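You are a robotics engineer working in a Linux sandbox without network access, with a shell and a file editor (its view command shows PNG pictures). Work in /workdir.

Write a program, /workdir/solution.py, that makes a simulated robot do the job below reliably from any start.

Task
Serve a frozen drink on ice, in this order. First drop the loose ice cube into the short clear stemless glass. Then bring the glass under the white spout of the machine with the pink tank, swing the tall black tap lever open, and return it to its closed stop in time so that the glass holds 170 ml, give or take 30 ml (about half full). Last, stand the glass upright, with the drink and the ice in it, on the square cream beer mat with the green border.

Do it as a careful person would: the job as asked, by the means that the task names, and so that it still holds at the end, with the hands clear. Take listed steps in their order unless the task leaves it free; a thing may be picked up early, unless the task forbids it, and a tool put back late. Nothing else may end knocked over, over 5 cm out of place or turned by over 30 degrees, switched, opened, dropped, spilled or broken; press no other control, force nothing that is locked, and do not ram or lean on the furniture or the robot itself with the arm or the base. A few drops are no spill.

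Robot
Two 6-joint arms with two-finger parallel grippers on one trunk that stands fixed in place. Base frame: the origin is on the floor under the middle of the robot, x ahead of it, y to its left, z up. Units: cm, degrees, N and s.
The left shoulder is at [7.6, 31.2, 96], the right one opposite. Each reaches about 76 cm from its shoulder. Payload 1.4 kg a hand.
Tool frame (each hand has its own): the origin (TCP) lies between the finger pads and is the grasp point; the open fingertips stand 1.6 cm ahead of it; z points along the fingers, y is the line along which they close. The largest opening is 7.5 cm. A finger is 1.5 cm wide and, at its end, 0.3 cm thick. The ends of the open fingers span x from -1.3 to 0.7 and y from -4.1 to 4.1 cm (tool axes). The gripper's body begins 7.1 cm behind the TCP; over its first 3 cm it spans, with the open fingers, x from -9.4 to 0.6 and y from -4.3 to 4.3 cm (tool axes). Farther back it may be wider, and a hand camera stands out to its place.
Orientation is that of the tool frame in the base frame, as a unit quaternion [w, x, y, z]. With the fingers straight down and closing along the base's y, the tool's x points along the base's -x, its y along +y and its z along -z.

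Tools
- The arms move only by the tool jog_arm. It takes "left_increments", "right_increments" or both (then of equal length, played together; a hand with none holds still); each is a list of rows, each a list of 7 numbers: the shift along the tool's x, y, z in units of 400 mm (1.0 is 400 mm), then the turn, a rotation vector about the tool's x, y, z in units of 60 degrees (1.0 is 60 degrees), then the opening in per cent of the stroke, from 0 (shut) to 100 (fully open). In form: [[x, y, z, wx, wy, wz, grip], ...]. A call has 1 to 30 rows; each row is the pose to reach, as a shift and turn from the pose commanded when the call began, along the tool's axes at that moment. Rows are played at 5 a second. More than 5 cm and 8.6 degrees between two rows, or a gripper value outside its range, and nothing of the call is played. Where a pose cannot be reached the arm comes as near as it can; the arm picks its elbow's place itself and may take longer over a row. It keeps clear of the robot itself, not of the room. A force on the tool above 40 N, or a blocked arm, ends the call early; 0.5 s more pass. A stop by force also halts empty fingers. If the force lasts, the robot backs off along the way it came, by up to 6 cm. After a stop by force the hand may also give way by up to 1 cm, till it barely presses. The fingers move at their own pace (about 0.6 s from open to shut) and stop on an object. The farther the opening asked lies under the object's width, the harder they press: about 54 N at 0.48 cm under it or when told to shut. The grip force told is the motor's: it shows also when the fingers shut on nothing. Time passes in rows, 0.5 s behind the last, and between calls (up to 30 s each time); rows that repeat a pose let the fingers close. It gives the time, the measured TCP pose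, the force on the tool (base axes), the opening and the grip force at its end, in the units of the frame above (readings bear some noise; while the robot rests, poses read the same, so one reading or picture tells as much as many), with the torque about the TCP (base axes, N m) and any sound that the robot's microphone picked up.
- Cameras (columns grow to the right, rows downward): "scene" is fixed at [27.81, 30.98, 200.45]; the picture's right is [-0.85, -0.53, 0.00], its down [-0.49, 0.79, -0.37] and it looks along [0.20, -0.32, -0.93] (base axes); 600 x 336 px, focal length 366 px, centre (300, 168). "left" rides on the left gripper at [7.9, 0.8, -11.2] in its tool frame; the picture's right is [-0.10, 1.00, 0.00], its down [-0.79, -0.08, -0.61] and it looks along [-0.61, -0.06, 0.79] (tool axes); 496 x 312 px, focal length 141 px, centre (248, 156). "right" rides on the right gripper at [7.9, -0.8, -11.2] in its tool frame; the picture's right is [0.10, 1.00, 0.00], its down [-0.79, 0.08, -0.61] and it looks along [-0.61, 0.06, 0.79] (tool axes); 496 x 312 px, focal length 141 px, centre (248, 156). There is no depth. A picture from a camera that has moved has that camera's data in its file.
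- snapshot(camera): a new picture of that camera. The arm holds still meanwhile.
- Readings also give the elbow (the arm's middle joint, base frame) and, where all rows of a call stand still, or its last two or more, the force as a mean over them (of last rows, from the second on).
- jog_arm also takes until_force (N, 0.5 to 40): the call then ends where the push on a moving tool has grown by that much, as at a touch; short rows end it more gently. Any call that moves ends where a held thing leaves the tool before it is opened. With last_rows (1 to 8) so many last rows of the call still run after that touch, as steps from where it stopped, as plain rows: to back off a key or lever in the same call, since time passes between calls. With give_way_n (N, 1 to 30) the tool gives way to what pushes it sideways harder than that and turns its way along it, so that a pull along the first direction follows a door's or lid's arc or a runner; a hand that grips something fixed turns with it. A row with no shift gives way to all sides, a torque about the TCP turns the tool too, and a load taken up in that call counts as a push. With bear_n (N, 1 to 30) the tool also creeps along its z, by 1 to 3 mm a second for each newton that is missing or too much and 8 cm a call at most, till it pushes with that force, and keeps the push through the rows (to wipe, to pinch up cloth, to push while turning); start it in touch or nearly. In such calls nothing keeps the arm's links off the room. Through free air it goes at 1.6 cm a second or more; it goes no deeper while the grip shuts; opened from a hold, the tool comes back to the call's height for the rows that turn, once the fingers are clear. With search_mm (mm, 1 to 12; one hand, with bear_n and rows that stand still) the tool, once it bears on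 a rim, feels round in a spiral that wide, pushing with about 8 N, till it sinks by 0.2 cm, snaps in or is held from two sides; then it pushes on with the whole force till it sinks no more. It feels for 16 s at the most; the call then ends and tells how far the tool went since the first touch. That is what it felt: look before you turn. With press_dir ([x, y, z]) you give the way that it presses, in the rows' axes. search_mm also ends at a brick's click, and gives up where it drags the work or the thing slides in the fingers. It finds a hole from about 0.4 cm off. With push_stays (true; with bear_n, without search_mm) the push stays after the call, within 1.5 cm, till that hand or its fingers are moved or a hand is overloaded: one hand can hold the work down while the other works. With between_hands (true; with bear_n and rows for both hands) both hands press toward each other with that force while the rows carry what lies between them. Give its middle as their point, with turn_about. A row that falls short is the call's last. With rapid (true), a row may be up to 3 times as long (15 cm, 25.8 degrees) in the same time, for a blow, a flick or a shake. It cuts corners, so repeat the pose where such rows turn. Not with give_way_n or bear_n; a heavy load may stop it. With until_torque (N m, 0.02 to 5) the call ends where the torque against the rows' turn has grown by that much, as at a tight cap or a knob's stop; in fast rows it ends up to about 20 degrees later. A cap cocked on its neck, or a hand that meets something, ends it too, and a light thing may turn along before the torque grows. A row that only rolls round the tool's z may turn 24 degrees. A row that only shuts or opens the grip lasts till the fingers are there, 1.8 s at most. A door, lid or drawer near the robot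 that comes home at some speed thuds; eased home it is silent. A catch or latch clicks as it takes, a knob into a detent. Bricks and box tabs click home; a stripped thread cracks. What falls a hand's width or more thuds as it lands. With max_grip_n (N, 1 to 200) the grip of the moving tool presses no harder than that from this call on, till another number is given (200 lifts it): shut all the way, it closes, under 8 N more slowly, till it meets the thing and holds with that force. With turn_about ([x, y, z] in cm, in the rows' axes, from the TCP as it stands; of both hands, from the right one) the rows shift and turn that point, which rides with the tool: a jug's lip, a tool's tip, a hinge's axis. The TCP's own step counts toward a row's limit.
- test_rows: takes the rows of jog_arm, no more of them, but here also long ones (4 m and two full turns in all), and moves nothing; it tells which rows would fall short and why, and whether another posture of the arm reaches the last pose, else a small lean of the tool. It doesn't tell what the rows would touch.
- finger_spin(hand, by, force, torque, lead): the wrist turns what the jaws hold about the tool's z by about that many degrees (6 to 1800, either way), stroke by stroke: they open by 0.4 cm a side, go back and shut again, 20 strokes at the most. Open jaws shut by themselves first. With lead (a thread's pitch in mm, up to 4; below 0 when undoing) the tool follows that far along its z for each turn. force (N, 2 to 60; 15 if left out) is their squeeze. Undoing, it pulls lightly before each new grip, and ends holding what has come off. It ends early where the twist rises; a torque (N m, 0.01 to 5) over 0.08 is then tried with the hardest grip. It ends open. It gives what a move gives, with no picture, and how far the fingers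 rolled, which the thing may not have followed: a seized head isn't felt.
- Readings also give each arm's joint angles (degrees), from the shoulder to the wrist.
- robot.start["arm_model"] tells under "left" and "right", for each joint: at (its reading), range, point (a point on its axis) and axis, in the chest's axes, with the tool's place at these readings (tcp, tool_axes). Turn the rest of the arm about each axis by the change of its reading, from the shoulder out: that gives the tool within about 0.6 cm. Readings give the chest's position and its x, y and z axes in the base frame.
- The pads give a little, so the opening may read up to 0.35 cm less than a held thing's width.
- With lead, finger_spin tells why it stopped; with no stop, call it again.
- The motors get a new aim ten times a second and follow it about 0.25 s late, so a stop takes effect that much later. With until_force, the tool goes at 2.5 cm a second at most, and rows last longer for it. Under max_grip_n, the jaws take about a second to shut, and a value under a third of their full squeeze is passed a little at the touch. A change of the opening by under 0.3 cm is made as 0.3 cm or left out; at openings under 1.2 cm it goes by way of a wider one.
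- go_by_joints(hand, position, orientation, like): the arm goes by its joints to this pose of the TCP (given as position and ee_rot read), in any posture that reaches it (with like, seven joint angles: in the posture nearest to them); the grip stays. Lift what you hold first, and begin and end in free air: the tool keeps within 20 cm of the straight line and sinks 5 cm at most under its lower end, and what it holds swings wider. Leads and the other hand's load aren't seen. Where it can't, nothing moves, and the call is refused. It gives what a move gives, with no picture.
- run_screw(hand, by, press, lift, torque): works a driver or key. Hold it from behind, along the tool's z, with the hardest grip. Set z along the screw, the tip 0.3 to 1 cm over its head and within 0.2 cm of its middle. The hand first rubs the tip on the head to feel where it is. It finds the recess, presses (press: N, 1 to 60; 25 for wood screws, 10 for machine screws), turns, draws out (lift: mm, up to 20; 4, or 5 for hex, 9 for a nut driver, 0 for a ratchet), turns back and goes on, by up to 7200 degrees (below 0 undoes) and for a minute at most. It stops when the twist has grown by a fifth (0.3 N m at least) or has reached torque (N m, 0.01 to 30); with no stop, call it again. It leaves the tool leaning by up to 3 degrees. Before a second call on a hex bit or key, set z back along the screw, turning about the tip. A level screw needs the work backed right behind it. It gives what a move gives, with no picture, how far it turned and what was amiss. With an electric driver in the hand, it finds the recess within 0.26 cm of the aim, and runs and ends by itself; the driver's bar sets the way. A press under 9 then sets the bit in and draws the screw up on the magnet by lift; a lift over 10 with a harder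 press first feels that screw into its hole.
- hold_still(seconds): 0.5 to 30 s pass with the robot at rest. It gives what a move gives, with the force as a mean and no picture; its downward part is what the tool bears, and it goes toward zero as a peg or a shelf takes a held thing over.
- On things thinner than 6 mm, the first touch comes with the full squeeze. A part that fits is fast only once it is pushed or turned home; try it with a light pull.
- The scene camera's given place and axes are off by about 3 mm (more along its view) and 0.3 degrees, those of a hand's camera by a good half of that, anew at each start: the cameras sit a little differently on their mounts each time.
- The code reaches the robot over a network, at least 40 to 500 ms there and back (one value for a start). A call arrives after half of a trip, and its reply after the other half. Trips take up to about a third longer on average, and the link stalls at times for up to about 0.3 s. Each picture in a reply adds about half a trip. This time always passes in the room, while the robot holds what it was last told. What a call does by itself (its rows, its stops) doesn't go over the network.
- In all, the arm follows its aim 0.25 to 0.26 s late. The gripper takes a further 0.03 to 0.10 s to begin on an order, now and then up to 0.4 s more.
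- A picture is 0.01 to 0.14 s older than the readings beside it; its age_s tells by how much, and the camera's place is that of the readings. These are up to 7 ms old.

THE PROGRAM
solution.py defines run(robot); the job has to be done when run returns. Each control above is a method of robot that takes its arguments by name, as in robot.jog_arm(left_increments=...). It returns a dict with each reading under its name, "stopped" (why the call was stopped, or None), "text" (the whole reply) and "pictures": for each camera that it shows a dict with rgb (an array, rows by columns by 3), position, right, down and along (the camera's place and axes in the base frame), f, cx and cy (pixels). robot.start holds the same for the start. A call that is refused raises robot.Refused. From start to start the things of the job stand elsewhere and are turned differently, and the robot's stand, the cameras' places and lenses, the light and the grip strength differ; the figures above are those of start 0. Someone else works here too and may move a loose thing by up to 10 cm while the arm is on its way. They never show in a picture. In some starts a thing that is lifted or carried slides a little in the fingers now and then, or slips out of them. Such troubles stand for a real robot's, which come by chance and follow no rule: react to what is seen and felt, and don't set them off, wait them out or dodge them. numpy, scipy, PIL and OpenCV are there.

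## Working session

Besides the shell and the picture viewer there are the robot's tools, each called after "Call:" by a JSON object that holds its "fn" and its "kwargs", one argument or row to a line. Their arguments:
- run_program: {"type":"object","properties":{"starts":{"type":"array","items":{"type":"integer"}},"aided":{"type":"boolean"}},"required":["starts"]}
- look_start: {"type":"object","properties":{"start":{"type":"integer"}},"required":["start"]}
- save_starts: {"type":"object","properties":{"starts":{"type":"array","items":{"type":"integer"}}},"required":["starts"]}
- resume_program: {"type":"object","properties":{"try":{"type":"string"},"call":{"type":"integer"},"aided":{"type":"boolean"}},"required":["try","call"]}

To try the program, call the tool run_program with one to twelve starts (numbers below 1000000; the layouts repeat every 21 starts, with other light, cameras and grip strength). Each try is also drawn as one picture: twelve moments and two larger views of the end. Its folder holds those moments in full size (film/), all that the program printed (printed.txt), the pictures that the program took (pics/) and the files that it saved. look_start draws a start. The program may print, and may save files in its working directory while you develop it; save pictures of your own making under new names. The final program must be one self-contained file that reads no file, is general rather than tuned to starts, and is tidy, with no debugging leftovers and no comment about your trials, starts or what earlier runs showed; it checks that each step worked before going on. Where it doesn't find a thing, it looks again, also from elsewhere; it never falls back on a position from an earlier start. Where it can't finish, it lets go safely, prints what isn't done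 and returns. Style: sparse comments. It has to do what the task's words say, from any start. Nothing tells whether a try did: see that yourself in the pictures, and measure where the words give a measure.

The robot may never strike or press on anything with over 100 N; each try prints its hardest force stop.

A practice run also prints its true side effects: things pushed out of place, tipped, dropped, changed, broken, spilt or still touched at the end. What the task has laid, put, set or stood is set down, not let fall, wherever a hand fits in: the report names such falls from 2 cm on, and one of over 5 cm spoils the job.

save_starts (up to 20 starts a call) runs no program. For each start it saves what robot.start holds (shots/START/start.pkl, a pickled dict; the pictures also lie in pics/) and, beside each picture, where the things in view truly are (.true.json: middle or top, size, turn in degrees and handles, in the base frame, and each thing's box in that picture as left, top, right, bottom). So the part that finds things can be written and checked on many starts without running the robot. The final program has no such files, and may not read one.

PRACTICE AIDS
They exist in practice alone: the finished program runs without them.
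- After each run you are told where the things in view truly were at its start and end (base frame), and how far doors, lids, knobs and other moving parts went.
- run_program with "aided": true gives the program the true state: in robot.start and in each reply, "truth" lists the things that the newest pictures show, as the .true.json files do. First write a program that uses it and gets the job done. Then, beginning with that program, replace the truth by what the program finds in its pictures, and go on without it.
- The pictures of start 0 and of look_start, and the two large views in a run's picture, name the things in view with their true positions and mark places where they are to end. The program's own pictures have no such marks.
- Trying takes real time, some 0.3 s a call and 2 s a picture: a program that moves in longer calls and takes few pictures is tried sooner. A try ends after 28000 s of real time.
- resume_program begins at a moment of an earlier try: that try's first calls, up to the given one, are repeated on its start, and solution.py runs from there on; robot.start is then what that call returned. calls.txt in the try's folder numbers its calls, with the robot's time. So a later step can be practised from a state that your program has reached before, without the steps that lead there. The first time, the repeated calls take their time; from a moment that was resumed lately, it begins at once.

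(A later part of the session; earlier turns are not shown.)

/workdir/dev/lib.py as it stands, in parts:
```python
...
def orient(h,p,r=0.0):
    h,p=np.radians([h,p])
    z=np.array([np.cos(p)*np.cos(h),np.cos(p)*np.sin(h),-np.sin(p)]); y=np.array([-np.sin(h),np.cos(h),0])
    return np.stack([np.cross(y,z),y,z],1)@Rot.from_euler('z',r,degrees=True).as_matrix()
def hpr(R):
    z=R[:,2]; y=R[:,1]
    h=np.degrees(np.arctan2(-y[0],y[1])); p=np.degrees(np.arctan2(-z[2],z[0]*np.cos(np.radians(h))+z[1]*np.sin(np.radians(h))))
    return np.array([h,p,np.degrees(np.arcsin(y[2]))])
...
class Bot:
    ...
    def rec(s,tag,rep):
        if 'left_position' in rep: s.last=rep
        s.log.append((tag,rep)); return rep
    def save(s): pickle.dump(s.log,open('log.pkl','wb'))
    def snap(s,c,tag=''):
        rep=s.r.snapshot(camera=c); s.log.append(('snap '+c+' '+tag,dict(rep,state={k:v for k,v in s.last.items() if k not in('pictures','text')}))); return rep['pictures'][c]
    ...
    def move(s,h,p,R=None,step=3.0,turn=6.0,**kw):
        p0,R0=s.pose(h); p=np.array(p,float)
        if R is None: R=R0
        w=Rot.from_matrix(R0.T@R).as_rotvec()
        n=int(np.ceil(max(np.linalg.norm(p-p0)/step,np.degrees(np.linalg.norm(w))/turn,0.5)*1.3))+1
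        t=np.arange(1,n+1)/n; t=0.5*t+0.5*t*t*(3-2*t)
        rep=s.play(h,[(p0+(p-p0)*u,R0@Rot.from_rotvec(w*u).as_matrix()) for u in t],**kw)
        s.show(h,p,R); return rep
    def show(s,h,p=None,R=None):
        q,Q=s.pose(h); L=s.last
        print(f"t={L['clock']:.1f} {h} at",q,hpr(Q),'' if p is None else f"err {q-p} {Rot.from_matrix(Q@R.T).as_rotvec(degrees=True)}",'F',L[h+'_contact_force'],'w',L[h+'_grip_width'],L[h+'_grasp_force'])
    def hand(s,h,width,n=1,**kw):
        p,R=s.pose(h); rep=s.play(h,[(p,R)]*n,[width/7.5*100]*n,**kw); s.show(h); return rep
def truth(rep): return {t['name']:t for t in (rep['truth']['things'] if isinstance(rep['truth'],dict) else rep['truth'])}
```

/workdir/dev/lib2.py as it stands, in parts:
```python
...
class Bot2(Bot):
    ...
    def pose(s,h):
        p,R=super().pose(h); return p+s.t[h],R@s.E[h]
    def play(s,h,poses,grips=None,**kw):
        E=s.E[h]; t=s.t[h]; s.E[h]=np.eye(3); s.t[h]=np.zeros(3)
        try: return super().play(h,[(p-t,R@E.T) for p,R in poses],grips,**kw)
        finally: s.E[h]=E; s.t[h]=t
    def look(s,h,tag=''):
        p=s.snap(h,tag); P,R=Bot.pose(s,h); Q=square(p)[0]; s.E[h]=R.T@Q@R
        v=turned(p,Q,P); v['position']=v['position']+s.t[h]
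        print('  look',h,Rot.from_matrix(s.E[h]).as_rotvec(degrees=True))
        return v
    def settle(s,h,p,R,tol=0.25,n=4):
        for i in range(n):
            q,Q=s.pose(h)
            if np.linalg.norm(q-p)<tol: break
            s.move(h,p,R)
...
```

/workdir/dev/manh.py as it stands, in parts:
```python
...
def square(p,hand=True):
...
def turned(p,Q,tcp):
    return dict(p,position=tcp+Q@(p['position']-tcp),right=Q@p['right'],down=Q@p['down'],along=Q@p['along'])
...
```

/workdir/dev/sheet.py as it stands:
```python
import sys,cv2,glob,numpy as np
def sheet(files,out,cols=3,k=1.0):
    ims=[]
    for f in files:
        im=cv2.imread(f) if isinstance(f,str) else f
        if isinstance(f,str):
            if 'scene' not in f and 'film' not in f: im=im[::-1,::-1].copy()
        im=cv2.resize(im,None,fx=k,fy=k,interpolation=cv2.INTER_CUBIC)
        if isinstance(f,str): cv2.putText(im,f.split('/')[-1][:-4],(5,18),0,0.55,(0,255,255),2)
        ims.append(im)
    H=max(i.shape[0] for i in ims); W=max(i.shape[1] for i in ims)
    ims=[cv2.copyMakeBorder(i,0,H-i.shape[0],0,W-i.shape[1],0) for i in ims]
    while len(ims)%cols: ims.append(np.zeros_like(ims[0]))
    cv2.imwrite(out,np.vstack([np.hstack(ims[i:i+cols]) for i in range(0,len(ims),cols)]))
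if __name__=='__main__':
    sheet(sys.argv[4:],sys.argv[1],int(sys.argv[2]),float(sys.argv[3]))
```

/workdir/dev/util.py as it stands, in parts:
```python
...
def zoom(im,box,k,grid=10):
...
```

```bash
cd /workdir; tail -4 runs/006_start2/calls.txt; cat > solution.py <<'E'
import sys; sys.path.insert(0,'/workdir/dev')
from lib2 import *
def hv(h): return np.array([np.cos(np.radians(h)),np.sin(np.radians(h)),0])
def tr(b,c='scene'):
    b.snap(c); T=truth(b.log[-1][1]); print('   truth',b.log[-1][1].get('taken'),[(n,T[n]['centre'],T[n].get('tilt'),T[n].get('now')) for n in ('juice glass','ice cube','frozen drink tap') if n in T]); return T
def run(robot):
    b=Bot2(robot); ty=-29
    try:
        h='right'; b.grip[h]=0; b.t[h][2]=-0.7; b.look(h)
        R=orient(0,22)
        for i in range(6):
            q,Q=b.pose(h); b.play(h,[(q-[0,0,0.25],Q),(q-[0,0,0.5],Rot.from_euler('y',0.6,degrees=True).as_matrix()@Q)]); b.show(h)
        tr(b,h)
        b.hand(h,7.5); tr(b,h)
        q,Q=b.pose(h); b.move(h,q+[0,0,1.5],R,step=0.5); tr(b,h)
        b.move(h,[50,ty,103],R,step=1.5); tr(b,h)
        b.move('left',[45,5,108],orient(-40,35)); b.look('left')
        b.move('left',[54,-16,103],orient(-55,28)); b.look('left')
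        b.move(h,[44,ty,118],orient(0,8)); b.look(h)
        b.move(h,[50,ty,129.5],orient(0,0)); b.look(h)
        b.settle(h,np.array([53,ty,129.5]),orient(0,0)); b.look(h)
        b.move(h,[59.2,ty,129.5],orient(0,0),step=1); b.settle(h,np.array([59.2,ty,129.5]),orient(0,0));b.look(h)
        b.hand(h,0,max_grip_n=20); tr(b,h); tr(b,'left'); print(truth(b.log[-1][1])['juice glass'])
        b.hand(h,0)
    finally: b.save()
E
```

```text
65 103.3 s jog_arm
66 104.7 s jog_arm
67 105.1 s snapshot
68 106.2 s snapshot
```

Call:
{"fn": "resume_program", "kwargs": {
  "try": "runs/006_start2",
  "call": 66,
  "aided": true
}}

```text
start 2: the program ran to its end; ended at 154 s after 31 calls; force stops 0; side effects: slush machine tap is still touched; picture: runs/007_start2/film.png
truly, at the start (base frame, cm): ice cube middle [50.9, 15.0, 91.2], turned 158.0 degrees; juice glass middle [49.6, -3.6, 94.6], turned -113.0 degrees; beer mat middle [60.9, 14.2, 90.1], turned 58.0 degrees; wine valve stopper middle [48.4, 33.0, 91.5], turned 90.0 degrees; finished riesling bottle middle [55.0, 45.0, 105.1], turned -90.0 degrees; frozen drink machine stir switch middle [66.3, -21.5, 109.4], turned to -20.0 degrees (shut -20.0, open 20.0); lid middle [55.0, 45.0, 119.5], turned -90.0 degrees; tongs middle [55.5, 65.3, 91.5], turned 100.0 degrees; mixer cabinet left door middle [48.9, 28.7, 47.0], turned to 0.0 degrees (shut 0.0, open 100.0); frozen drink tap middle [59.2, -29.0, 126.5], turned to -0.0 degrees (shut 0.0, open 35.0)
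truly, at the end (base frame, cm): ice cube middle [62.1, -29.6, 94.7], turned 109.0 degrees; juice glass middle [62.0, -29.1, 97.6], turned -147.0 degrees; beer mat middle [60.9, 14.2, 90.1], turned 58.0 degrees; frozen drink tap middle [59.2, -29.0, 126.5], turned to -0.0 degrees (shut 0.0, open 35.0); frozen drink machine stir switch middle [66.3, -21.5, 109.4], turned to -20.0 degrees (shut -20.0, open 20.0); frozen drink machine chill switch middle [66.3, -36.5, 109.4], turned to -20.0 degrees (shut -20.0, open 20.0); frozen drink machine middle [77.0, -29.0, 117.3], turned -90.0 degrees; soda carbonator head middle [75.8, -3.0, 120.9], slid to 0.12 (shut 0.0, open 4.0); soda carbonator middle [80.2, -3.0, 108.0], turned -90.0 degrees; soda carbonator gas button middle [83.6, -3.0, 126.2], slid to -0.0 (shut 0.0, open 0.3)
truly, parts that move: frozen drink machine stir switch turns from -20 (shut) to 20 (open) degrees: -20 at the start, -20 to -20 on the way, -20 at the end; mixer cabinet left door turns from 0 (shut) to 100 (open) degrees: 0 at the start, 0 to 0 on the way, 0 at the end; frozen drink tap turns from 0 (shut) to 35 (open) degrees: -0 at the start, -0 to -0 on the way, -0 at the end; soda carbonator head slides from 0 (shut) to 40 (open) mm: 1.2 at the start, 1.2 to 1.2 on the way, 1.2 at the end; wine dispenser red wine button slides from 0 (shut) to 3 (open) mm: -0 at the start, -0 to -0 on the way, -0 at the end; frozen drink machine chill switch turns from -20 (shut) to 20 (open) degrees: -20 at the start, -20 to -20 on the way, -20 at the end; soda carbonator gas button slides from 0 (shut) to 3 (open) mm: -0 at the start, -0 to -0 on the way, -0 at the end; soda carbonator gas valve turns from 0 (shut) to 90 (open) degrees: 0 at the start, 0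 to 0 on the way, 0 at the end
[('juice glass', [62.0, -29.1, 97.6], 0, None), ('ice cube', [62.1, -29.6, 94.7], 90, None), ('frozen drink tap', [59.2, -29.0, 126.5], None, -0.0)]
t=119.3 right at [ 61.31 -29.23 100.02] [-0.02 21.79 -0.03] err [-0.31 -0.1  -2.11] [-0.03 -0.21 -0.02] F [-4.1, 0.2, -1.5] w 7.49 0.1
   truth  [('juice glass', [62.0, -29.1, 97.6], 0, None), ('ice cube', [62.1, -29.6, 94.7], 90, None), ('frozen drink tap', [59.2, -29.0, 126.5], None, -0.0)]
t=123.2 right at [ 50.33 -29.06 103.24] [ 0.17 21.47 -0.16] err [ 0.33 -0.06  0.24] [-0.16 -0.53  0.17] F [3.4, -0.7, -0.4] w 7.49 0.0
   truth  [('juice glass', [62.0, -29.1, 97.6], 0, None), ('ice cube', [62.1, -29.6, 94.7], 90, None), ('frozen drink tap', [59.2, -29.0, 126.5], None, -0.0)]
t=126.5 left at [ 44.56   5.43 108.18] [-39.68  35.54  -0.23] err [-0.44  0.43  0.18] [0.17 0.56 0.32] F [-1.7, 0.8, 0.1] w 3.94 0.1
  look left [ 0.11 -1.68 -0.96]
t=131.1 left at [ 54.07 -15.87 103.69] [-54.59  27.01   0.17] err [0.07 0.13 0.69] [-0.71 -0.71  0.41] F [-6.5, 5.9, -2.1] w 3.94 0.1
  look left [-0.02 -1.23 -0.87]
t=134.7 right at [ 44.14 -28.9  117.59] [-0.25  8.97  0.29] err [ 0.14  0.1  -0.41] [ 0.29  0.97 -0.25] F [2.9, 0.3, -0.5] w 7.49 0.2
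  look right [0.18 1.54 1.01]
t=138.1 right at [ 49.44 -28.81 129.88] [-0.25 -0.57 -0.04] err [-0.56  0.19  0.38] [-0.04 -0.57 -0.25] F [0.0, 1.2, 0.7] w 7.49 0.3
  look right [0.02 1.51 1.09]
t=140.7 right at [ 52.99 -28.98 129.39] [ 0.3   0.46 -0.04] err [-0.01  0.02 -0.11] [-0.04  0.46  0.3 ] F [-4.0, 0.4, -4.8] w 7.49 0.0
  look right [-0.03  1.64  1.04]
t=144.6 right at [ 59.19 -29.1  129.91] [ 0.03 -0.63 -0.09] err [-0.01 -0.1   0.41] [-0.09 -0.63  0.03] F [-5.9, -0.7, -4.7] w 7.49 0.1
t=146.0 right at [ 59.17 -29.1  129.7 ] [ 0.11 -0.14 -0.18] err [-0.03 -0.1   0.2 ] [-0.18 -0.14  0.11] F [1.0, 1.0, 2.5] w 7.49 0.0
  look right [0.09 1.63 1.06]
t=151.4 right at [ 59.19 -29.12 129.67] [-0.17 -0.16  0.01]  F [-0.5, -0.2, 0.7] w 2.98 16.4
   truth  [('juice glass', [62.0, -29.1, 97.6], 0, None), ('ice cube', [62.1, -29.6, 94.7], 90, None), ('frozen drink tap', [59.2, -29.0, 126.5], None, -0.0)]
   truth  [('juice glass', [62.0, -29.1, 97.6], 0, None), ('ice cube', [62.1, -29.6, 94.7], 90, None), ('frozen drink tap', [59.2, -29.0, 126.5], None, -0.0)]
{'name': 'juice glass', 'centre': [62.0, -29.1, 97.6], 'size': [8.2, 8.2, 9.2], 'yaw': -147.0, 'tilt': 0, 'foot_top_z': [93.0, 102.2]}
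t=153.7 right at [ 59.19 -29.12 129.67] [-0.17 -0.16  0.01]  F [-0.6, 0.5, 0.3] w 2.98 16.3
```

```bash
cd /workdir; R=runs/007_start2; head -14 $R/printed.txt | cut -c1-220; tail -2 $R/calls.txt; python3 dev/sheet.py out/a.png 3 1 $(ls $R/pics/*.png| grep -v 000_ | tail -12)
```

```text
  look right [-0.09  1.84  1.03]
t=107.0 right at [ 60.87 -29.15 100.64] [ 0.07 22.2  -0.09]  F [2.1, 0.2, 0.6] w 7.04 27.0
t=108.4 right at [ 61.03 -29.2  100.58] [-0.02 21.79 -0.03]  F [-5.5, 1.5, -1.4] w 7.04 26.9
t=109.8 right at [ 61.13 -29.18 100.56] [ 0.08 21.63 -0.09]  F [-5.1, 0.1, 0.7] w 7.04 27.5
t=111.0 right at [ 61.25 -29.19 100.54] [-0.01 21.22 -0.03]  F [-4.0, 0.1, 0.6] w 7.04 26.6
t=112.5 right at [ 61.45 -29.13 100.52] [ 0.08 20.9  -0.09]  F [-4.7, -0.4, 0.4] w 7.04 27.4
t=113.8 right at [ 61.59 -29.21 100.51] [ 0.08 20.65 -0.09]  F [-6.0, 0.5, 0.8] w 7.04 26.2
   truth  [('juice glass', [62.0, -29.1, 97.6], 0, None), ('ice cube', [62.1, -29.6, 94.7], 90, None), ('frozen drink tap', [59.2, -29.0, 126.5], None, -0.0)]
t=116.7 right at [ 61.62 -29.13 100.63] [ 0.09 20.49 -0.09]  F [-0.5, -0.3, -0.1] w 7.49 0.1
   truth  [('juice glass', [62.0, -29.1, 97.6], 0, None), ('ice cube', [62.1, -29.6, 94.7], 90, None), ('frozen drink tap', [59.2, -29.0, 126.5], None, -0.0)]
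t=119.3 right at [ 61.31 -29.23 100.02] [-0.02 21.79 -0.03] err [-0.31 -0.1  -2.11] [-0.03 -0.21 -0.02] F [-4.1, 0.2, -1.5] w 7.49 0.1
   truth  [('juice glass', [62.0, -29.1, 97.6], 0, None), ('ice cube', [62.1, -29.6, 94.7], 90, None), ('frozen drink tap', [59.2, -29.0, 126.5], None, -0.0)]
t=123.2 right at [ 50.33 -29.06 103.24] [ 0.17 21.47 -0.16] err [ 0.33 -0.06  0.24] [-0.16 -0.53  0.17] F [3.4, -0.7, -0.4] w 7.49 0.0
   truth  [('juice glass', [62.0, -29.1, 97.6], 0, None), ('ice cube', [62.1, -29.6, 94.7], 90, None), ('frozen drink tap', [59.2, -29.0, 126.5], None, -0.0)]
96 152.4 s snapshot
97 153.7 s jog_arm
```

View /workdir/out/a.png

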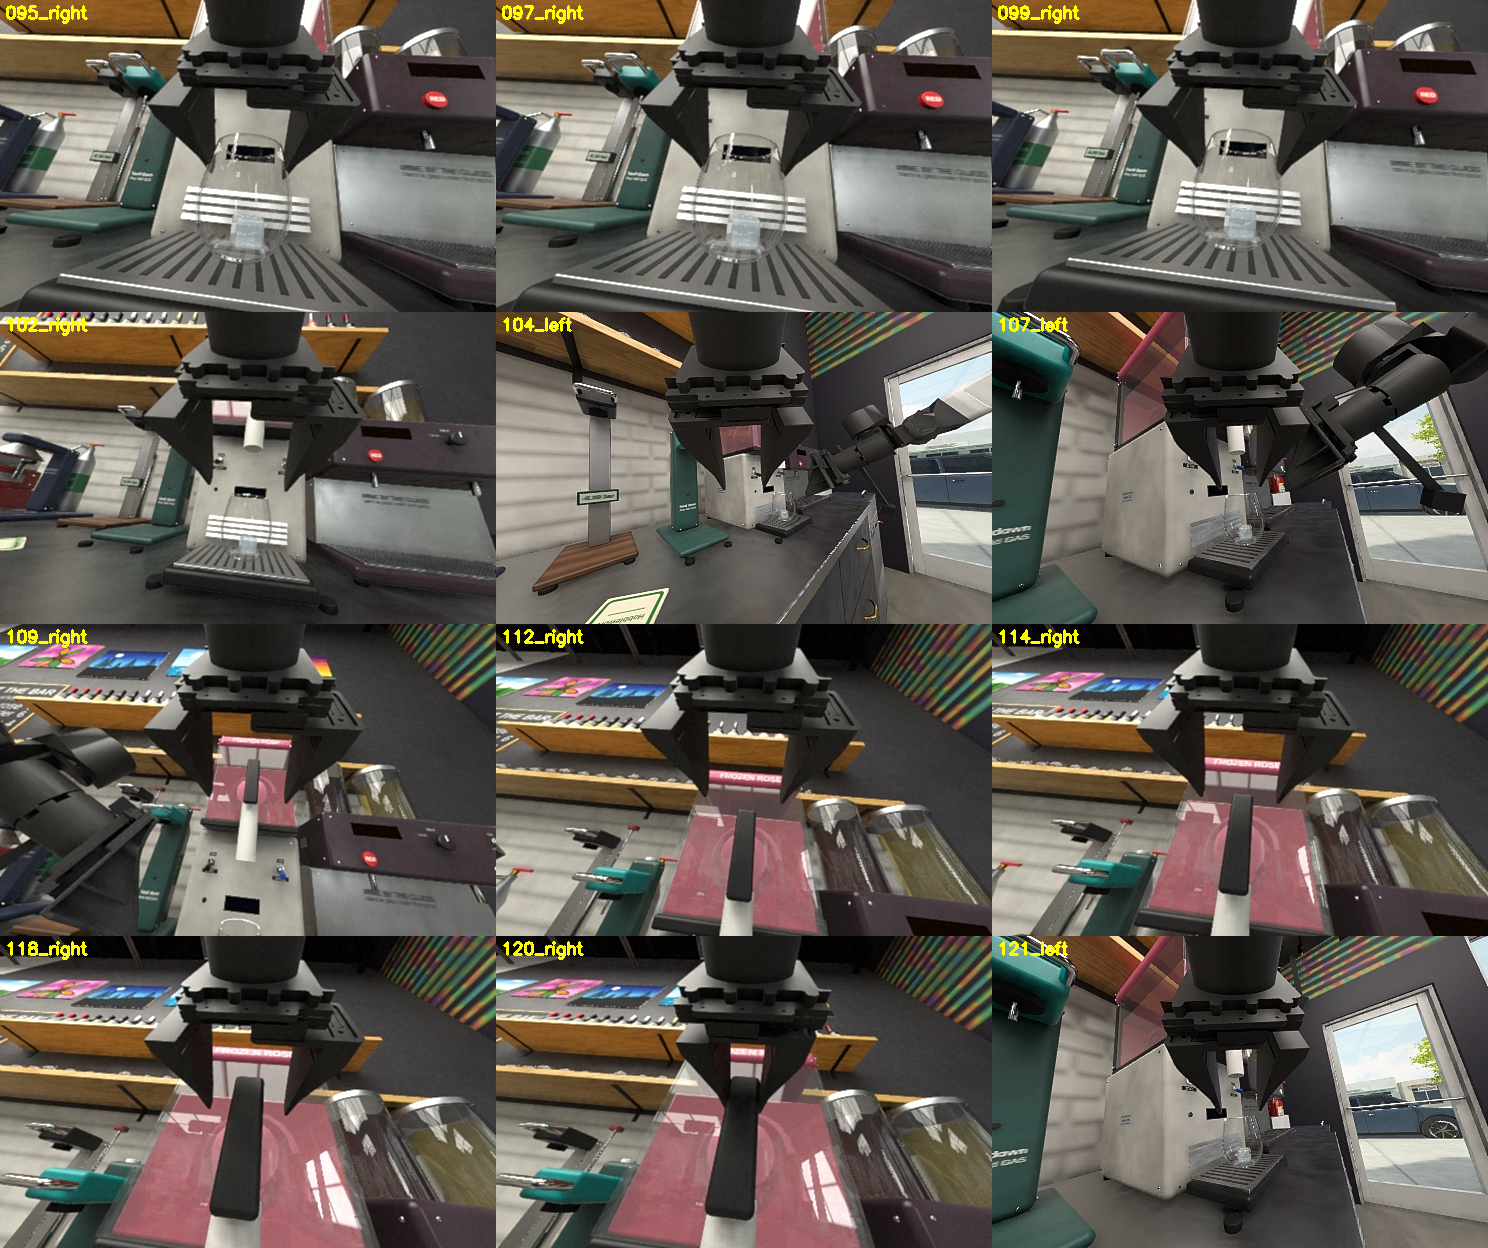

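```bash
cd /workdir; cat > solution.py <<'E'
import sys; sys.path.insert(0,'/workdir/dev')
from lib2 import *
def tr(b,c='left'):
    b.snap(c); T=truth(b.log[-1][1]); print('   truth',[(n,T[n]['centre'],T[n].get('tilt'),T[n].get('now')) for n in ('juice glass','ice cube','frozen drink tap') if n in T]); return T
def run(robot):
    b=Bot2(robot); ty=-29
    try:
        h='right'; b.grip[h]=0
        p0,R0=b.pose(h); piv=p0+[0.3,0,-8.6]
        def at(a):
            Q=Rot.from_euler('y',-a,degrees=True).as_matrix(); return piv+Q@(p0-piv),Q@R0
        cur=0
        def swing(a,n):
            nonlocal cur
            c,C=at(cur)
            rows=[[float(v) for v in [*(C.T@(p-c)/40),*(Rot.from_matrix(C.T@R).as_rotvec(degrees=True)/60),0]] for p,R in [at(cur+(a-cur)*(i+1)/n) for i in range(n)]]
            b.rec('swing',robot.jog_arm(right_increments=rows)); cur=a; print('swing',a,b.last['stopped']); b.show(h); tr(b)
        for a in (4,8,12,16):
            swing(a,2); b.rec('hold',robot.hold_still(seconds=1)); print(b.last['clock']); tr(b)
        swing(24,2); tr(b); tr(b)
        swing(-4,5); tr(b)
        for i in range(2): b.rec('hold',robot.hold_still(seconds=2)); tr(b)
        print(b.log[-1][1]['truth']); print(b.last['text']); b.snap('scene')
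    finally: b.save()
E
```

```text
(no output)
```

Call:
{"fn": "resume_program", "kwargs": {
  "try": "runs/007_start2",
  "call": 97,
  "aided": true
}}

```text
start 2: the program ran to its end; ended at 186 s after 28 calls; force stops 0; side effects: slush machine tap is still touched; picture: runs/008_start2/film.png
truly, at the start (base frame, cm): ice cube middle [50.9, 15.0, 91.2], turned 158.0 degrees; juice glass middle [49.6, -3.6, 94.6], turned -113.0 degrees; beer mat middle [60.9, 14.2, 90.1], turned 58.0 degrees; wine valve stopper middle [48.4, 33.0, 91.5], turned 90.0 degrees; finished riesling bottle middle [55.0, 45.0, 105.1], turned -90.0 degrees; frozen drink machine stir switch middle [66.3, -21.5, 109.4], turned to -20.0 degrees (shut -20.0, open 20.0); lid middle [55.0, 45.0, 119.5], turned -90.0 degrees; tongs middle [55.5, 65.3, 91.5], turned 100.0 degrees; mixer cabinet left door middle [48.9, 28.7, 47.0], turned to 0.0 degrees (shut 0.0, open 100.0); frozen drink tap middle [59.2, -29.0, 126.5], turned to -0.0 degrees (shut 0.0, open 35.0)
truly, at the end (base frame, cm): juice glass middle [62.0, -29.1, 97.6], turned -147.0 degrees; beer mat middle [60.9, 14.2, 90.1], turned 58.0 degrees; frozen drink tap middle [59.2, -29.0, 126.5], turned to -0.0 degrees (shut 0.0, open 35.0); frozen drink machine stir switch middle [66.3, -21.5, 109.4], turned to -20.0 degrees (shut -20.0, open 20.0); frozen drink machine chill switch middle [66.3, -36.5, 109.4], turned to -20.0 degrees (shut -20.0, open 20.0); frozen drink machine middle [77.0, -29.0, 117.3], turned -90.0 degrees; soda carbonator head middle [75.8, -3.0, 120.9], slid to 0.12 (shut 0.0, open 4.0); soda carbonator middle [80.2, -3.0, 108.0], turned -90.0 degrees; soda carbonator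 gas button middle [83.6, -3.0, 126.2], slid to -0.0 (shut 0.0, open 0.3)
truly, parts that move: frozen drink machine stir switch turns from -20 (shut) to 20 (open) degrees: -20 at the start, -20 to -20 on the way, -20 at the end; mixer cabinet left door turns from 0 (shut) to 100 (open) degrees: 0 at the start, 0 to 0 on the way, 0 at the end; frozen drink tap turns from 0 (shut) to 35 (open) degrees: -0 at the start, -0 to 19.2 on the way, -0 at the end; wine dispenser red wine button slides from 0 (shut) to 3 (open) mm: -0 at the start, -0 to -0 on the way, -0 at the end; soda carbonator head slides from 0 (shut) to 40 (open) mm: 1.2 at the start, 1.2 to 1.2 on the way, 1.2 at the end; frozen drink machine chill switch turns from -20 (shut) to 20 (open) degrees: -20 at the start, -20 to -20 on the way, -20 at the end; soda carbonator gas button slides from 0 (shut) to 3 (open) mm: -0 at the start, -0 to -0 on the way, -0 at the end
 'centre': [62.2, -29.4, 97.6], 'size': [2.4, 2.4, 2.4], 'yaw': -24.0, 'tilt': 91, 'foot_top_z': [96.3, 98.9]}, {'name': 'juice glass', 'centre': [62.0, -29.1, 97.6], 'size': [8.2, 8.2, 9.2], 'yaw': -147.0, 'tilt': 0, 'foot_top_z': [93.0, 102.2]}, {'name': 'beer mat', 'centre': [60.9, 14.2, 90.1], 'size': [9.4, 9.4, 0.2], 'yaw': 58.0, 'tilt': 0, 'foot_top_z': [90.0, 90.2]}, {'name': 'frozen drink tap', 'centre': [59.2, -29.0, 126.5], 'handles': [[59.2, -29.0, 129.5]], 'moves': 'turns', 'axis': [0.0, -1.0, 0.0], 'pivot': [59.5, -29.0, 121.0], 'now': -0.0, 'shut_open': [0.0, 35.0]}, {'name': 'frozen drink machine stir switch', 'centre': [66.3, -21.5, 109.4], 'handles': [[65.8, -21.5, 109.2]], 'moves': 'turns', 'axis': [0.0, 1.0, 0.0], 'pivot': [68.0, -21.5, 110.0], 'now': -20.0, 'shut_open': [-20.0, 20.0]}, {'name': 'frozen drink machine chill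 switch', 'centre': [66.3, -36.5, 109.4], 'handles': [[65.8, -36.5, 109.2]], 'moves': 'turns', 'axis': [0.0, 1.0, 0.0], 'pivot': [68.0, -36.5, 110.0], 'now': -20.0, 'shut_open': [-20.0, 20.0]}, {'name': 'frozen drink machine', 'centre': [77.0, -29.0, 117.3], 'size': [24.0, 42.0, 54.5], 'yaw': -90.0, 'tilt': 0, 'foot_top_z': [90.0, 144.5]}, {'name': 'soda carbonator head', 'centre': [75.8, -3.0, 120.9], 'handles': [[68.2, -3.0, 121.1]], 'moves': 'slides', 'axis': [0.0, 0.0, -1.0], 'now': 0.12, 'shut_open': [0.0, 4.0]}, {'name': 'wine dispenser red wine button', 'centre': [67.3, -55.5, 113.8], 'handles': [[66.9, -55.5, 113.8]], 'moves': 'slides', 'axis': [1.0, 0.0, 0.0], 'now': -0.0, 'shut_open': [0.0, 0.3]}, {'name': 'soda carbonator', 'centre': [80.2, -3.0, 108.0], 'size': [14.0, 28.4, 36.0], 'yaw': -90.0, 'tilt': 0, 'foot_top_z': [90.0, 126.0]}]
clock: 185.2
left_position: [53.97, -16.03, 103.42]
left_ee_rot: [0.454, 0.406, 0.76, -0.229]
left_contact_force: [-0.4, 0.6, -0.7]
left_mean force: [-1.59, 1.52, -0.23]
left_torque: [-0.02, -0.02, 0.03]
left_grip_width: 3.94
left_grasp_force: 0.0
left_joint angles: [41.4, 57.2, 0.0, 26.5, 35.9, 78.2, -7.9]
left_elbow: [24.11, 14.01, 110.29]
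right_position: [59.27, -29.12, 130.35]
right_ee_rot: [0.69, -0.007, 0.724, -0.006]
right_contact_force: [-7.5, 0.0, 0.5]
right_mean force: [-7.23, 0.07, 0.09]
right_torque: [0.03, -0.18, -0.06]
right_grip_width: 2.98
right_grasp_force: 18.4
right_joint angles: [1.5, 14.9, 0.0, 54.1, 23.9, 91.5, -1.0]
right_elbow: [14.8, -29.8, 121.5]
chest position: [0.01, 0.02, 95.98]
chest axes: [[1.0, 0.0, 0.0002], [0.0, 1.0, 0.0], [-0.0002, 0.0, 1.0]]
```

```bash
cd /workdir; R=runs/008_start2; head -36 $R/printed.txt | cut -c1-220 | sed "s/('juice glass', [^)]*), //"; cat $R/calls.txt | tail -28 | tr '\n' ';'; cd dev; python3 - <<'E'
from util import *
from sheet import sheet
import glob
ims=[]
for f in sorted(glob.glob('/workdir/runs/008_start2/pics/*left.png'))[-14:]:
    im=cv2.imread(f)[::-1,::-1].copy(); ims.append(zoom(im,(215,120,280,240),4,0))
sheet(ims,'../out/a.png',7)
E
```

```text
swing 4 None
t=155.1 right at [ 58.87 -29.16 130.4 ] [-0.21 -6.   -0.96]  F [6.9, 0.8, 5.6] w 2.98 16.9
   truth [('ice cube', [62.1, -29.6, 94.7], 90, None), ('frozen drink tap', [59.0, -29.0, 126.5], None, 1.6)]
157.8
   truth [('ice cube', [62.1, -29.6, 94.7], 90, None), ('frozen drink tap', [59.0, -29.0, 126.5], None, 1.6)]
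swing 8 None
t=159.7 right at [ 58.34 -29.08 130.34] [-0.24 -9.82 -0.95]  F [4.5, 1.0, 4.6] w 2.98 16.9
   truth [('ice cube', [62.1, -29.6, 94.7], 90, None), ('frozen drink tap', [58.7, -29.0, 126.5], None, 4.9)]
162.2
   truth [('ice cube', [62.1, -29.6, 94.7], 90, None), ('frozen drink tap', [58.7, -29.0, 126.5], None, 4.9)]
swing 12 None
t=164.1 right at [ 57.84 -29.1  130.3 ] [ -0.28 -13.65  -0.95]  F [4.4, 0.9, 4.0] w 2.98 16.4
   truth [('ice cube', [62.1, -29.6, 94.7], 90, None), ('frozen drink tap', [58.4, -29.0, 126.4], None, 8.1)]
166.6
   truth [('ice cube', [62.1, -29.6, 94.7], 90, None), ('frozen drink tap', [58.4, -29.0, 126.4], None, 8.1)]
swing 16 None
t=168.5 right at [ 57.13 -29.12 130.2 ] [ -0.25 -18.14  -1.03]  F [6.0, 0.2, 5.3] w 2.98 16.5
   truth [('ice cube', [62.1, -29.6, 94.7], 90, None), ('frozen drink tap', [58.0, -29.0, 126.3], None, 12.2)]
171.1
   truth [('ice cube', [62.1, -29.5, 95.5], 90, None), ('frozen drink tap', [58.0, -29.0, 126.3], None, 12.2)]
swing 24 None
t=173.1 right at [ 56.04 -29.14 129.88] [ -0.32 -26.09  -1.01]  F [5.1, 1.2, 5.2] w 2.98 16.5
   truth [('ice cube', [62.2, -29.2, 96.3], 90, None), ('frozen drink tap', [57.4, -29.0, 126.1], None, 19.2)]
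   truth [('ice cube', [62.3, -29.3, 96.5], 90, None), ('frozen drink tap', [57.4, -29.0, 126.1], None, 19.2)]
   truth [('ice cube', [62.4, -29.3, 96.8], 90, None), ('frozen drink tap', [57.4, -29.0, 126.1], None, 19.2)]
swing -4 None
t=177.5 right at [ 59.27 -29.12 130.35] [ 0.03  2.75 -1.13]  F [-8.3, 0.3, -0.1] w 2.98 18.9
   truth [('ice cube', [62.2, -29.4, 97.6], 91, None), ('frozen drink tap', [59.2, -29.0, 126.5], None, -0.0)]
   truth [('ice cube', [62.2, -29.4, 97.6], 91, None), ('frozen drink tap', [59.2, -29.0, 126.5], None, -0.0)]
   truth [('ice cube', [62.2, -29.4, 97.6], 91, None), ('frozen drink tap', [59.2, -29.0, 126.5], None, -0.0)]
   truth [('ice cube', [62.2, -29.4, 97.6], 91, None), ('frozen drink tap', [59.2, -29.0, 126.5], None, -0.0)]
[{'name': 'ice cube', 'centre': [62.2, -29.4, 97.6], 'size': [2.4, 2.4, 2.4], 'yaw': -24.0, 'tilt': 91, 'foot_top_z': [96.3, 98.9]}, {'name': 'juice glass', 'centre': [62.0, -29.1, 97.6], 'size': [8.2, 8.2, 9.2], 'yaw': 
clock: 185.2
left_position: [53.97, -16.03, 103.42]
left_ee_rot: [0.454, 0.406, 0.76, -0.229]
left_contact_force: [-0.4, 0.6, -0.7]
98 155.1 s jog_arm;99 155.6 s snapshot;100 157.8 s hold_still;101 158.2 s snapshot;102 159.7 s jog_arm;103 160.1 s snapshot;104 162.2 s hold_still;105 162.6 s snapshot;106 164.1 s jog_arm;107 164.5 s snapshot;108 166.6 s hold_still;109 167.0 s snapshot;110 168.5 s jog_arm;111 168.9 s snapshot;112 171.1 s hold_still;113 171.5 s snapshot;114 173.1 s jog_arm;115 173.6 s snapshot;116 174.2 s snapshot;117 174.8 s snapshot;118 177.5 s jog_arm;119 177.9 s snapshot;120 178.6 s snapshot;121 181.6 s hold_still;122 182.1 s snapshot;123 185.2 s hold_still;124 185.6 s snapshot;125 186.1 s snapshot;
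```

View /workdir/out/a.png

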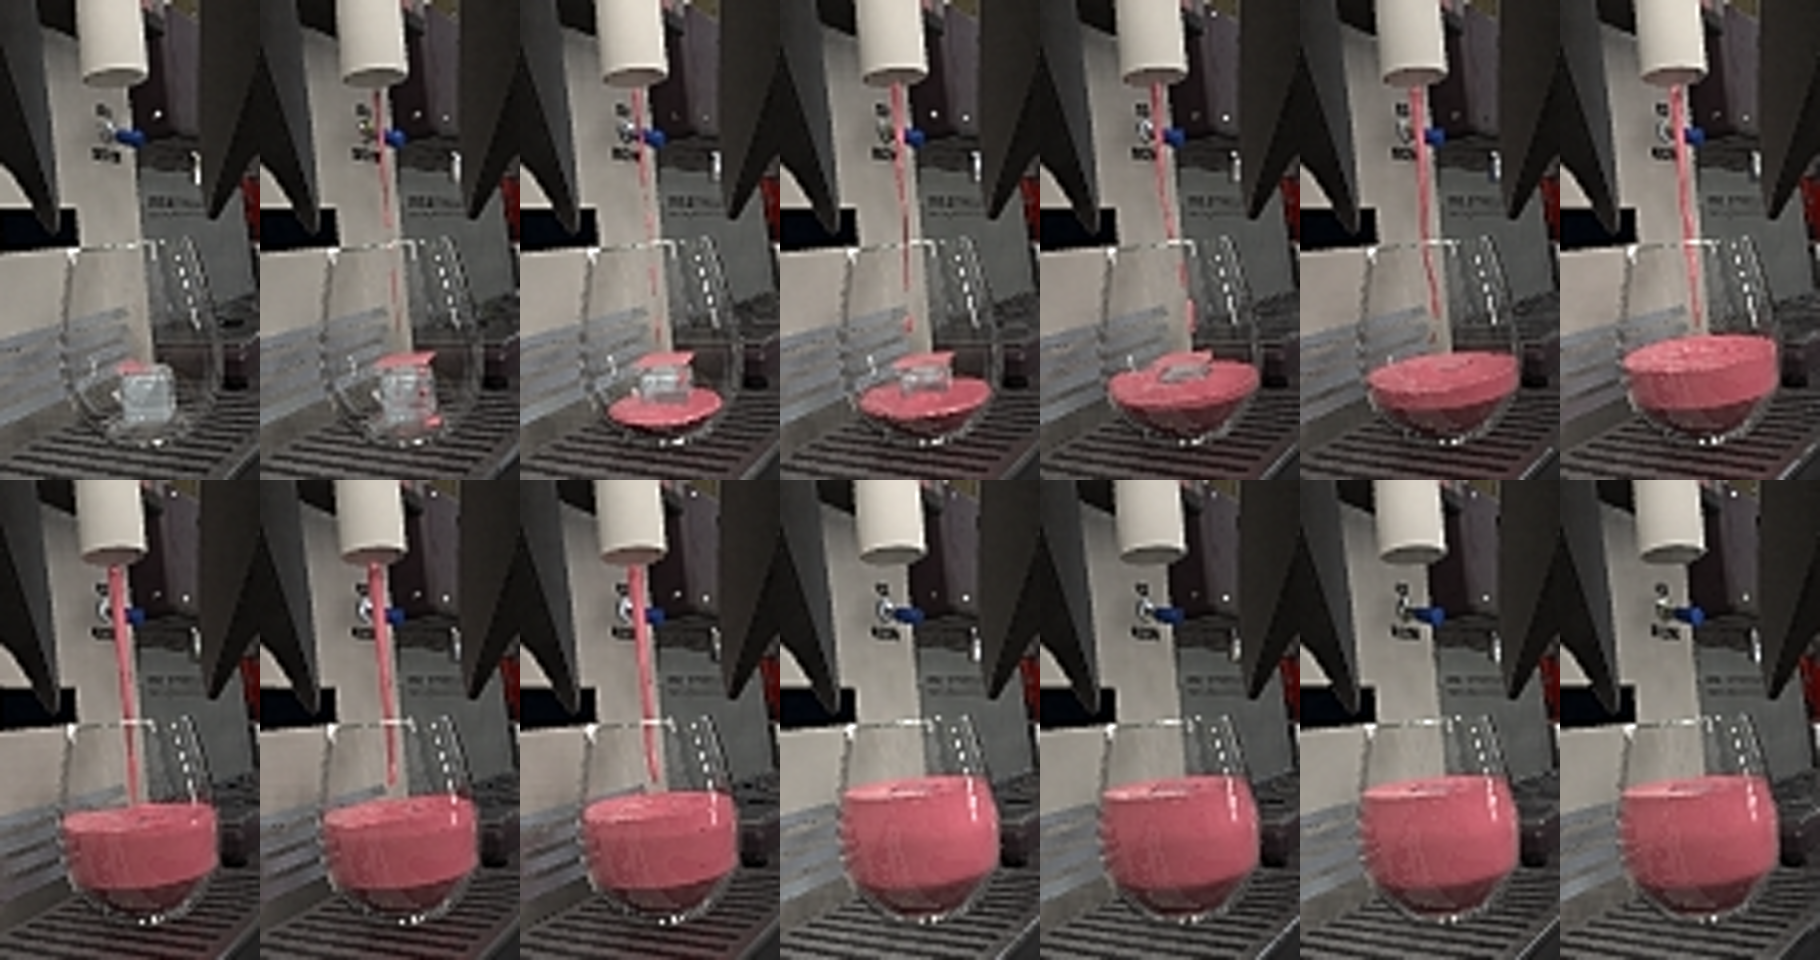

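```bash
cd /workdir; cat > dev/lib3.py <<'E'
from lib import *
from manh import square,turned
BASE={'left':np.array([6.,30,0]),'right':np.array([6.,-30,0])}
def hv(h): return np.array([np.cos(np.radians(h)),np.sin(np.radians(h)),0])
def az(h,p): d=np.asarray(p)-BASE[h]; return np.degrees(np.arctan2(d[1],d[0]))
def ik(h,p,R):
    w=p-16.65*R[:,2]-4.4*R[:,0]-BASE[h]-[0,0,96]
    a=np.arctan2(w[1],w[0]); e=np.array([np.cos(a),np.sin(a),0]); n=np.array([-e[1],e[0],0])
    side=R[:,2]@n; d=R[:,2]-side*n; d/=np.linalg.norm(d)
    q=w-7.4*d-2*e; r,z=q@e,q[2]; D=np.hypot(r,z)
    if D>51.6: return None
    bend=np.arccos((D*D-26.4**2-25.22**2)/(2*26.4*25.22))
    j2=np.arctan2(r,z)-np.arctan2(25.22*np.sin(bend),26.4+25.22*np.cos(bend))
    j2,bend,tip=np.degrees([j2,bend,np.arctan2(d@e,d[2])%(2*np.pi)])
    return np.array([np.degrees(a),j2,bend+13.76,tip-j2-bend-13.76,np.degrees(np.arcsin(side)),D])
def ok(h,p,R):
    j=ik(h,p,R); return j is not None and j[5]<50.6 and j[2]<168 and abs(j[3])<84
class Arm:
    def __init__(s,b,h):
        s.b=b; s.h=h; s.cp,s.cR=b.pose(h); s.E=np.eye(3); s.g=100
    def pose(s):
        p,R=s.b.pose(s.h); return p,R@s.E
    def play(s,poses,**kw):
        for i in range(0,len(poses),30):
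            part=[(p,R@s.E.T) for p,R in poses[i:i+30]]
            rows=[[float(v) for v in [*(s.cR.T@(p-s.cp)/40),*(Rot.from_matrix(s.cR.T@R).as_rotvec(degrees=True)/60),s.g]] for p,R in part]
            rep=s.b.rec('jog '+s.h,s.b.r.jog_arm(**{s.h+'_increments':rows},**kw))
            s.cp,s.cR=part[-1]
            if rep['stopped'] or 'out of reach' in rep['text']:
                print('STOP',rep['stopped'],[l for l in rep['text'].split('\n') if 'reach' in l]); s.cp,s.cR=s.b.pose(s.h); break
        p,R=s.b.pose(s.h)
        print(s.h,p,hpr(R),'delta',p-s.cp,hpr(R)-hpr(s.cR),'w',rep[s.h+'_grip_width'])
    def move(s,*way,step=3.0,turn=6.0,**kw):
        p0,R0=s.cp,s.cR@s.E; poses=[]
        for p,R in way:
            p=np.array(p,float); w=Rot.from_matrix(R0.T@R).as_rotvec()
            n=int(np.ceil(max(np.linalg.norm(p-p0)/step,np.degrees(np.linalg.norm(w))/turn,0.5)*1.3))+1
            t=np.arange(1,n+1)/n; t=0.5*t+0.5*t*t*(3-2*t)
            poses+=[(p0+(p-p0)*u,R0@Rot.from_rotvec(w*u).as_matrix()) for u in t]; p0,R0=p,R
        s.play(poses,**kw)
    def polar(s,a,r,z,p): return BASE[s.h]+hv(a)*r+[0,0,z],orient(a,p)
    def look(s,tag,use=True):
        p=s.b.snap(s.h,tag); P,R=s.b.pose(s.h); Q=square(p)[0]
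        if use: s.E=R.T@Q@R
        print('  look',s.h,tag,Rot.from_matrix(R.T@Q@R).as_rotvec(degrees=True))
        return turned(p,Q,P)
E
cat > solution.py <<'E'
import sys; sys.path.insert(0,'/workdir/dev')
from lib3 import *
def run(robot):
    b=Bot(robot); T=truth(robot.start); L=Arm(b,'left'); Rr=Arm(b,'right')
    g=np.array(T['juice glass']['centre']); g[2]=90; ice=np.array(T['ice cube']['centre']); mat=np.array(T['beer mat']['centre'])
    try:
        a=az('left',L.cp); L.move(L.polar(a,27,104,72),L.polar(a/2-12,28,107,66),L.polar(-22,36,110,62))
        Rr.move(Rr.polar(0,27,104,72),Rr.polar(22,36,110,62))
        L.look('survey'); Rr.look('survey'); b.snap('scene','survey')
        Rr.move(Rr.polar(5,34,118,20)); Rr.look('machine')
        ty=truth(b.log[-1][1])['frozen drink tap']['centre'][1]
        Rr.move(([47,ty,126],orient(0,0))); Rr.look('lever')
        Rr.move(Rr.polar(0,30,108,45))
        a=az('left',ice)
        for p in range(66,39,-2):
            R=orient(a,p)
            if ok('left',ice,R) and ok('left',ice-R[:,2]*5+[0,0,1],R) and ok('left',ice-hv(a)*8+[0,0,11],R): break
        print('pitch',p)
        L.move(L.polar(a,34,106,58),(ice-hv(a)*8+[0,0,11],R)); L.look('ice1')
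        L.move((ice-R[:,2]*5+[0,0,1],R)); L.look('ice2')
        L.move((ice-hv(a)*8+[0,0,13],R),L.polar(a,34,108,55))
        a=az('left',mat)
        L.move(L.polar(a,34,108,45),(mat-hv(a)*10+[0,0,16],orient(a,24))); L.look('mat')
        L.move(L.polar(a,34,108,45),L.polar(-5,28,106,62))
        a=az('right',g)
        Rr.move(Rr.polar(a,32,108,45),(g-hv(a)*11+[0,0,16],orient(a,33))); Rr.look('glass1')
        Rr.move((g-hv(a)*7+[0,0,11],orient(a,23))); Rr.look('glass2')
    finally: b.save()
E
```

```text
(no output)
```

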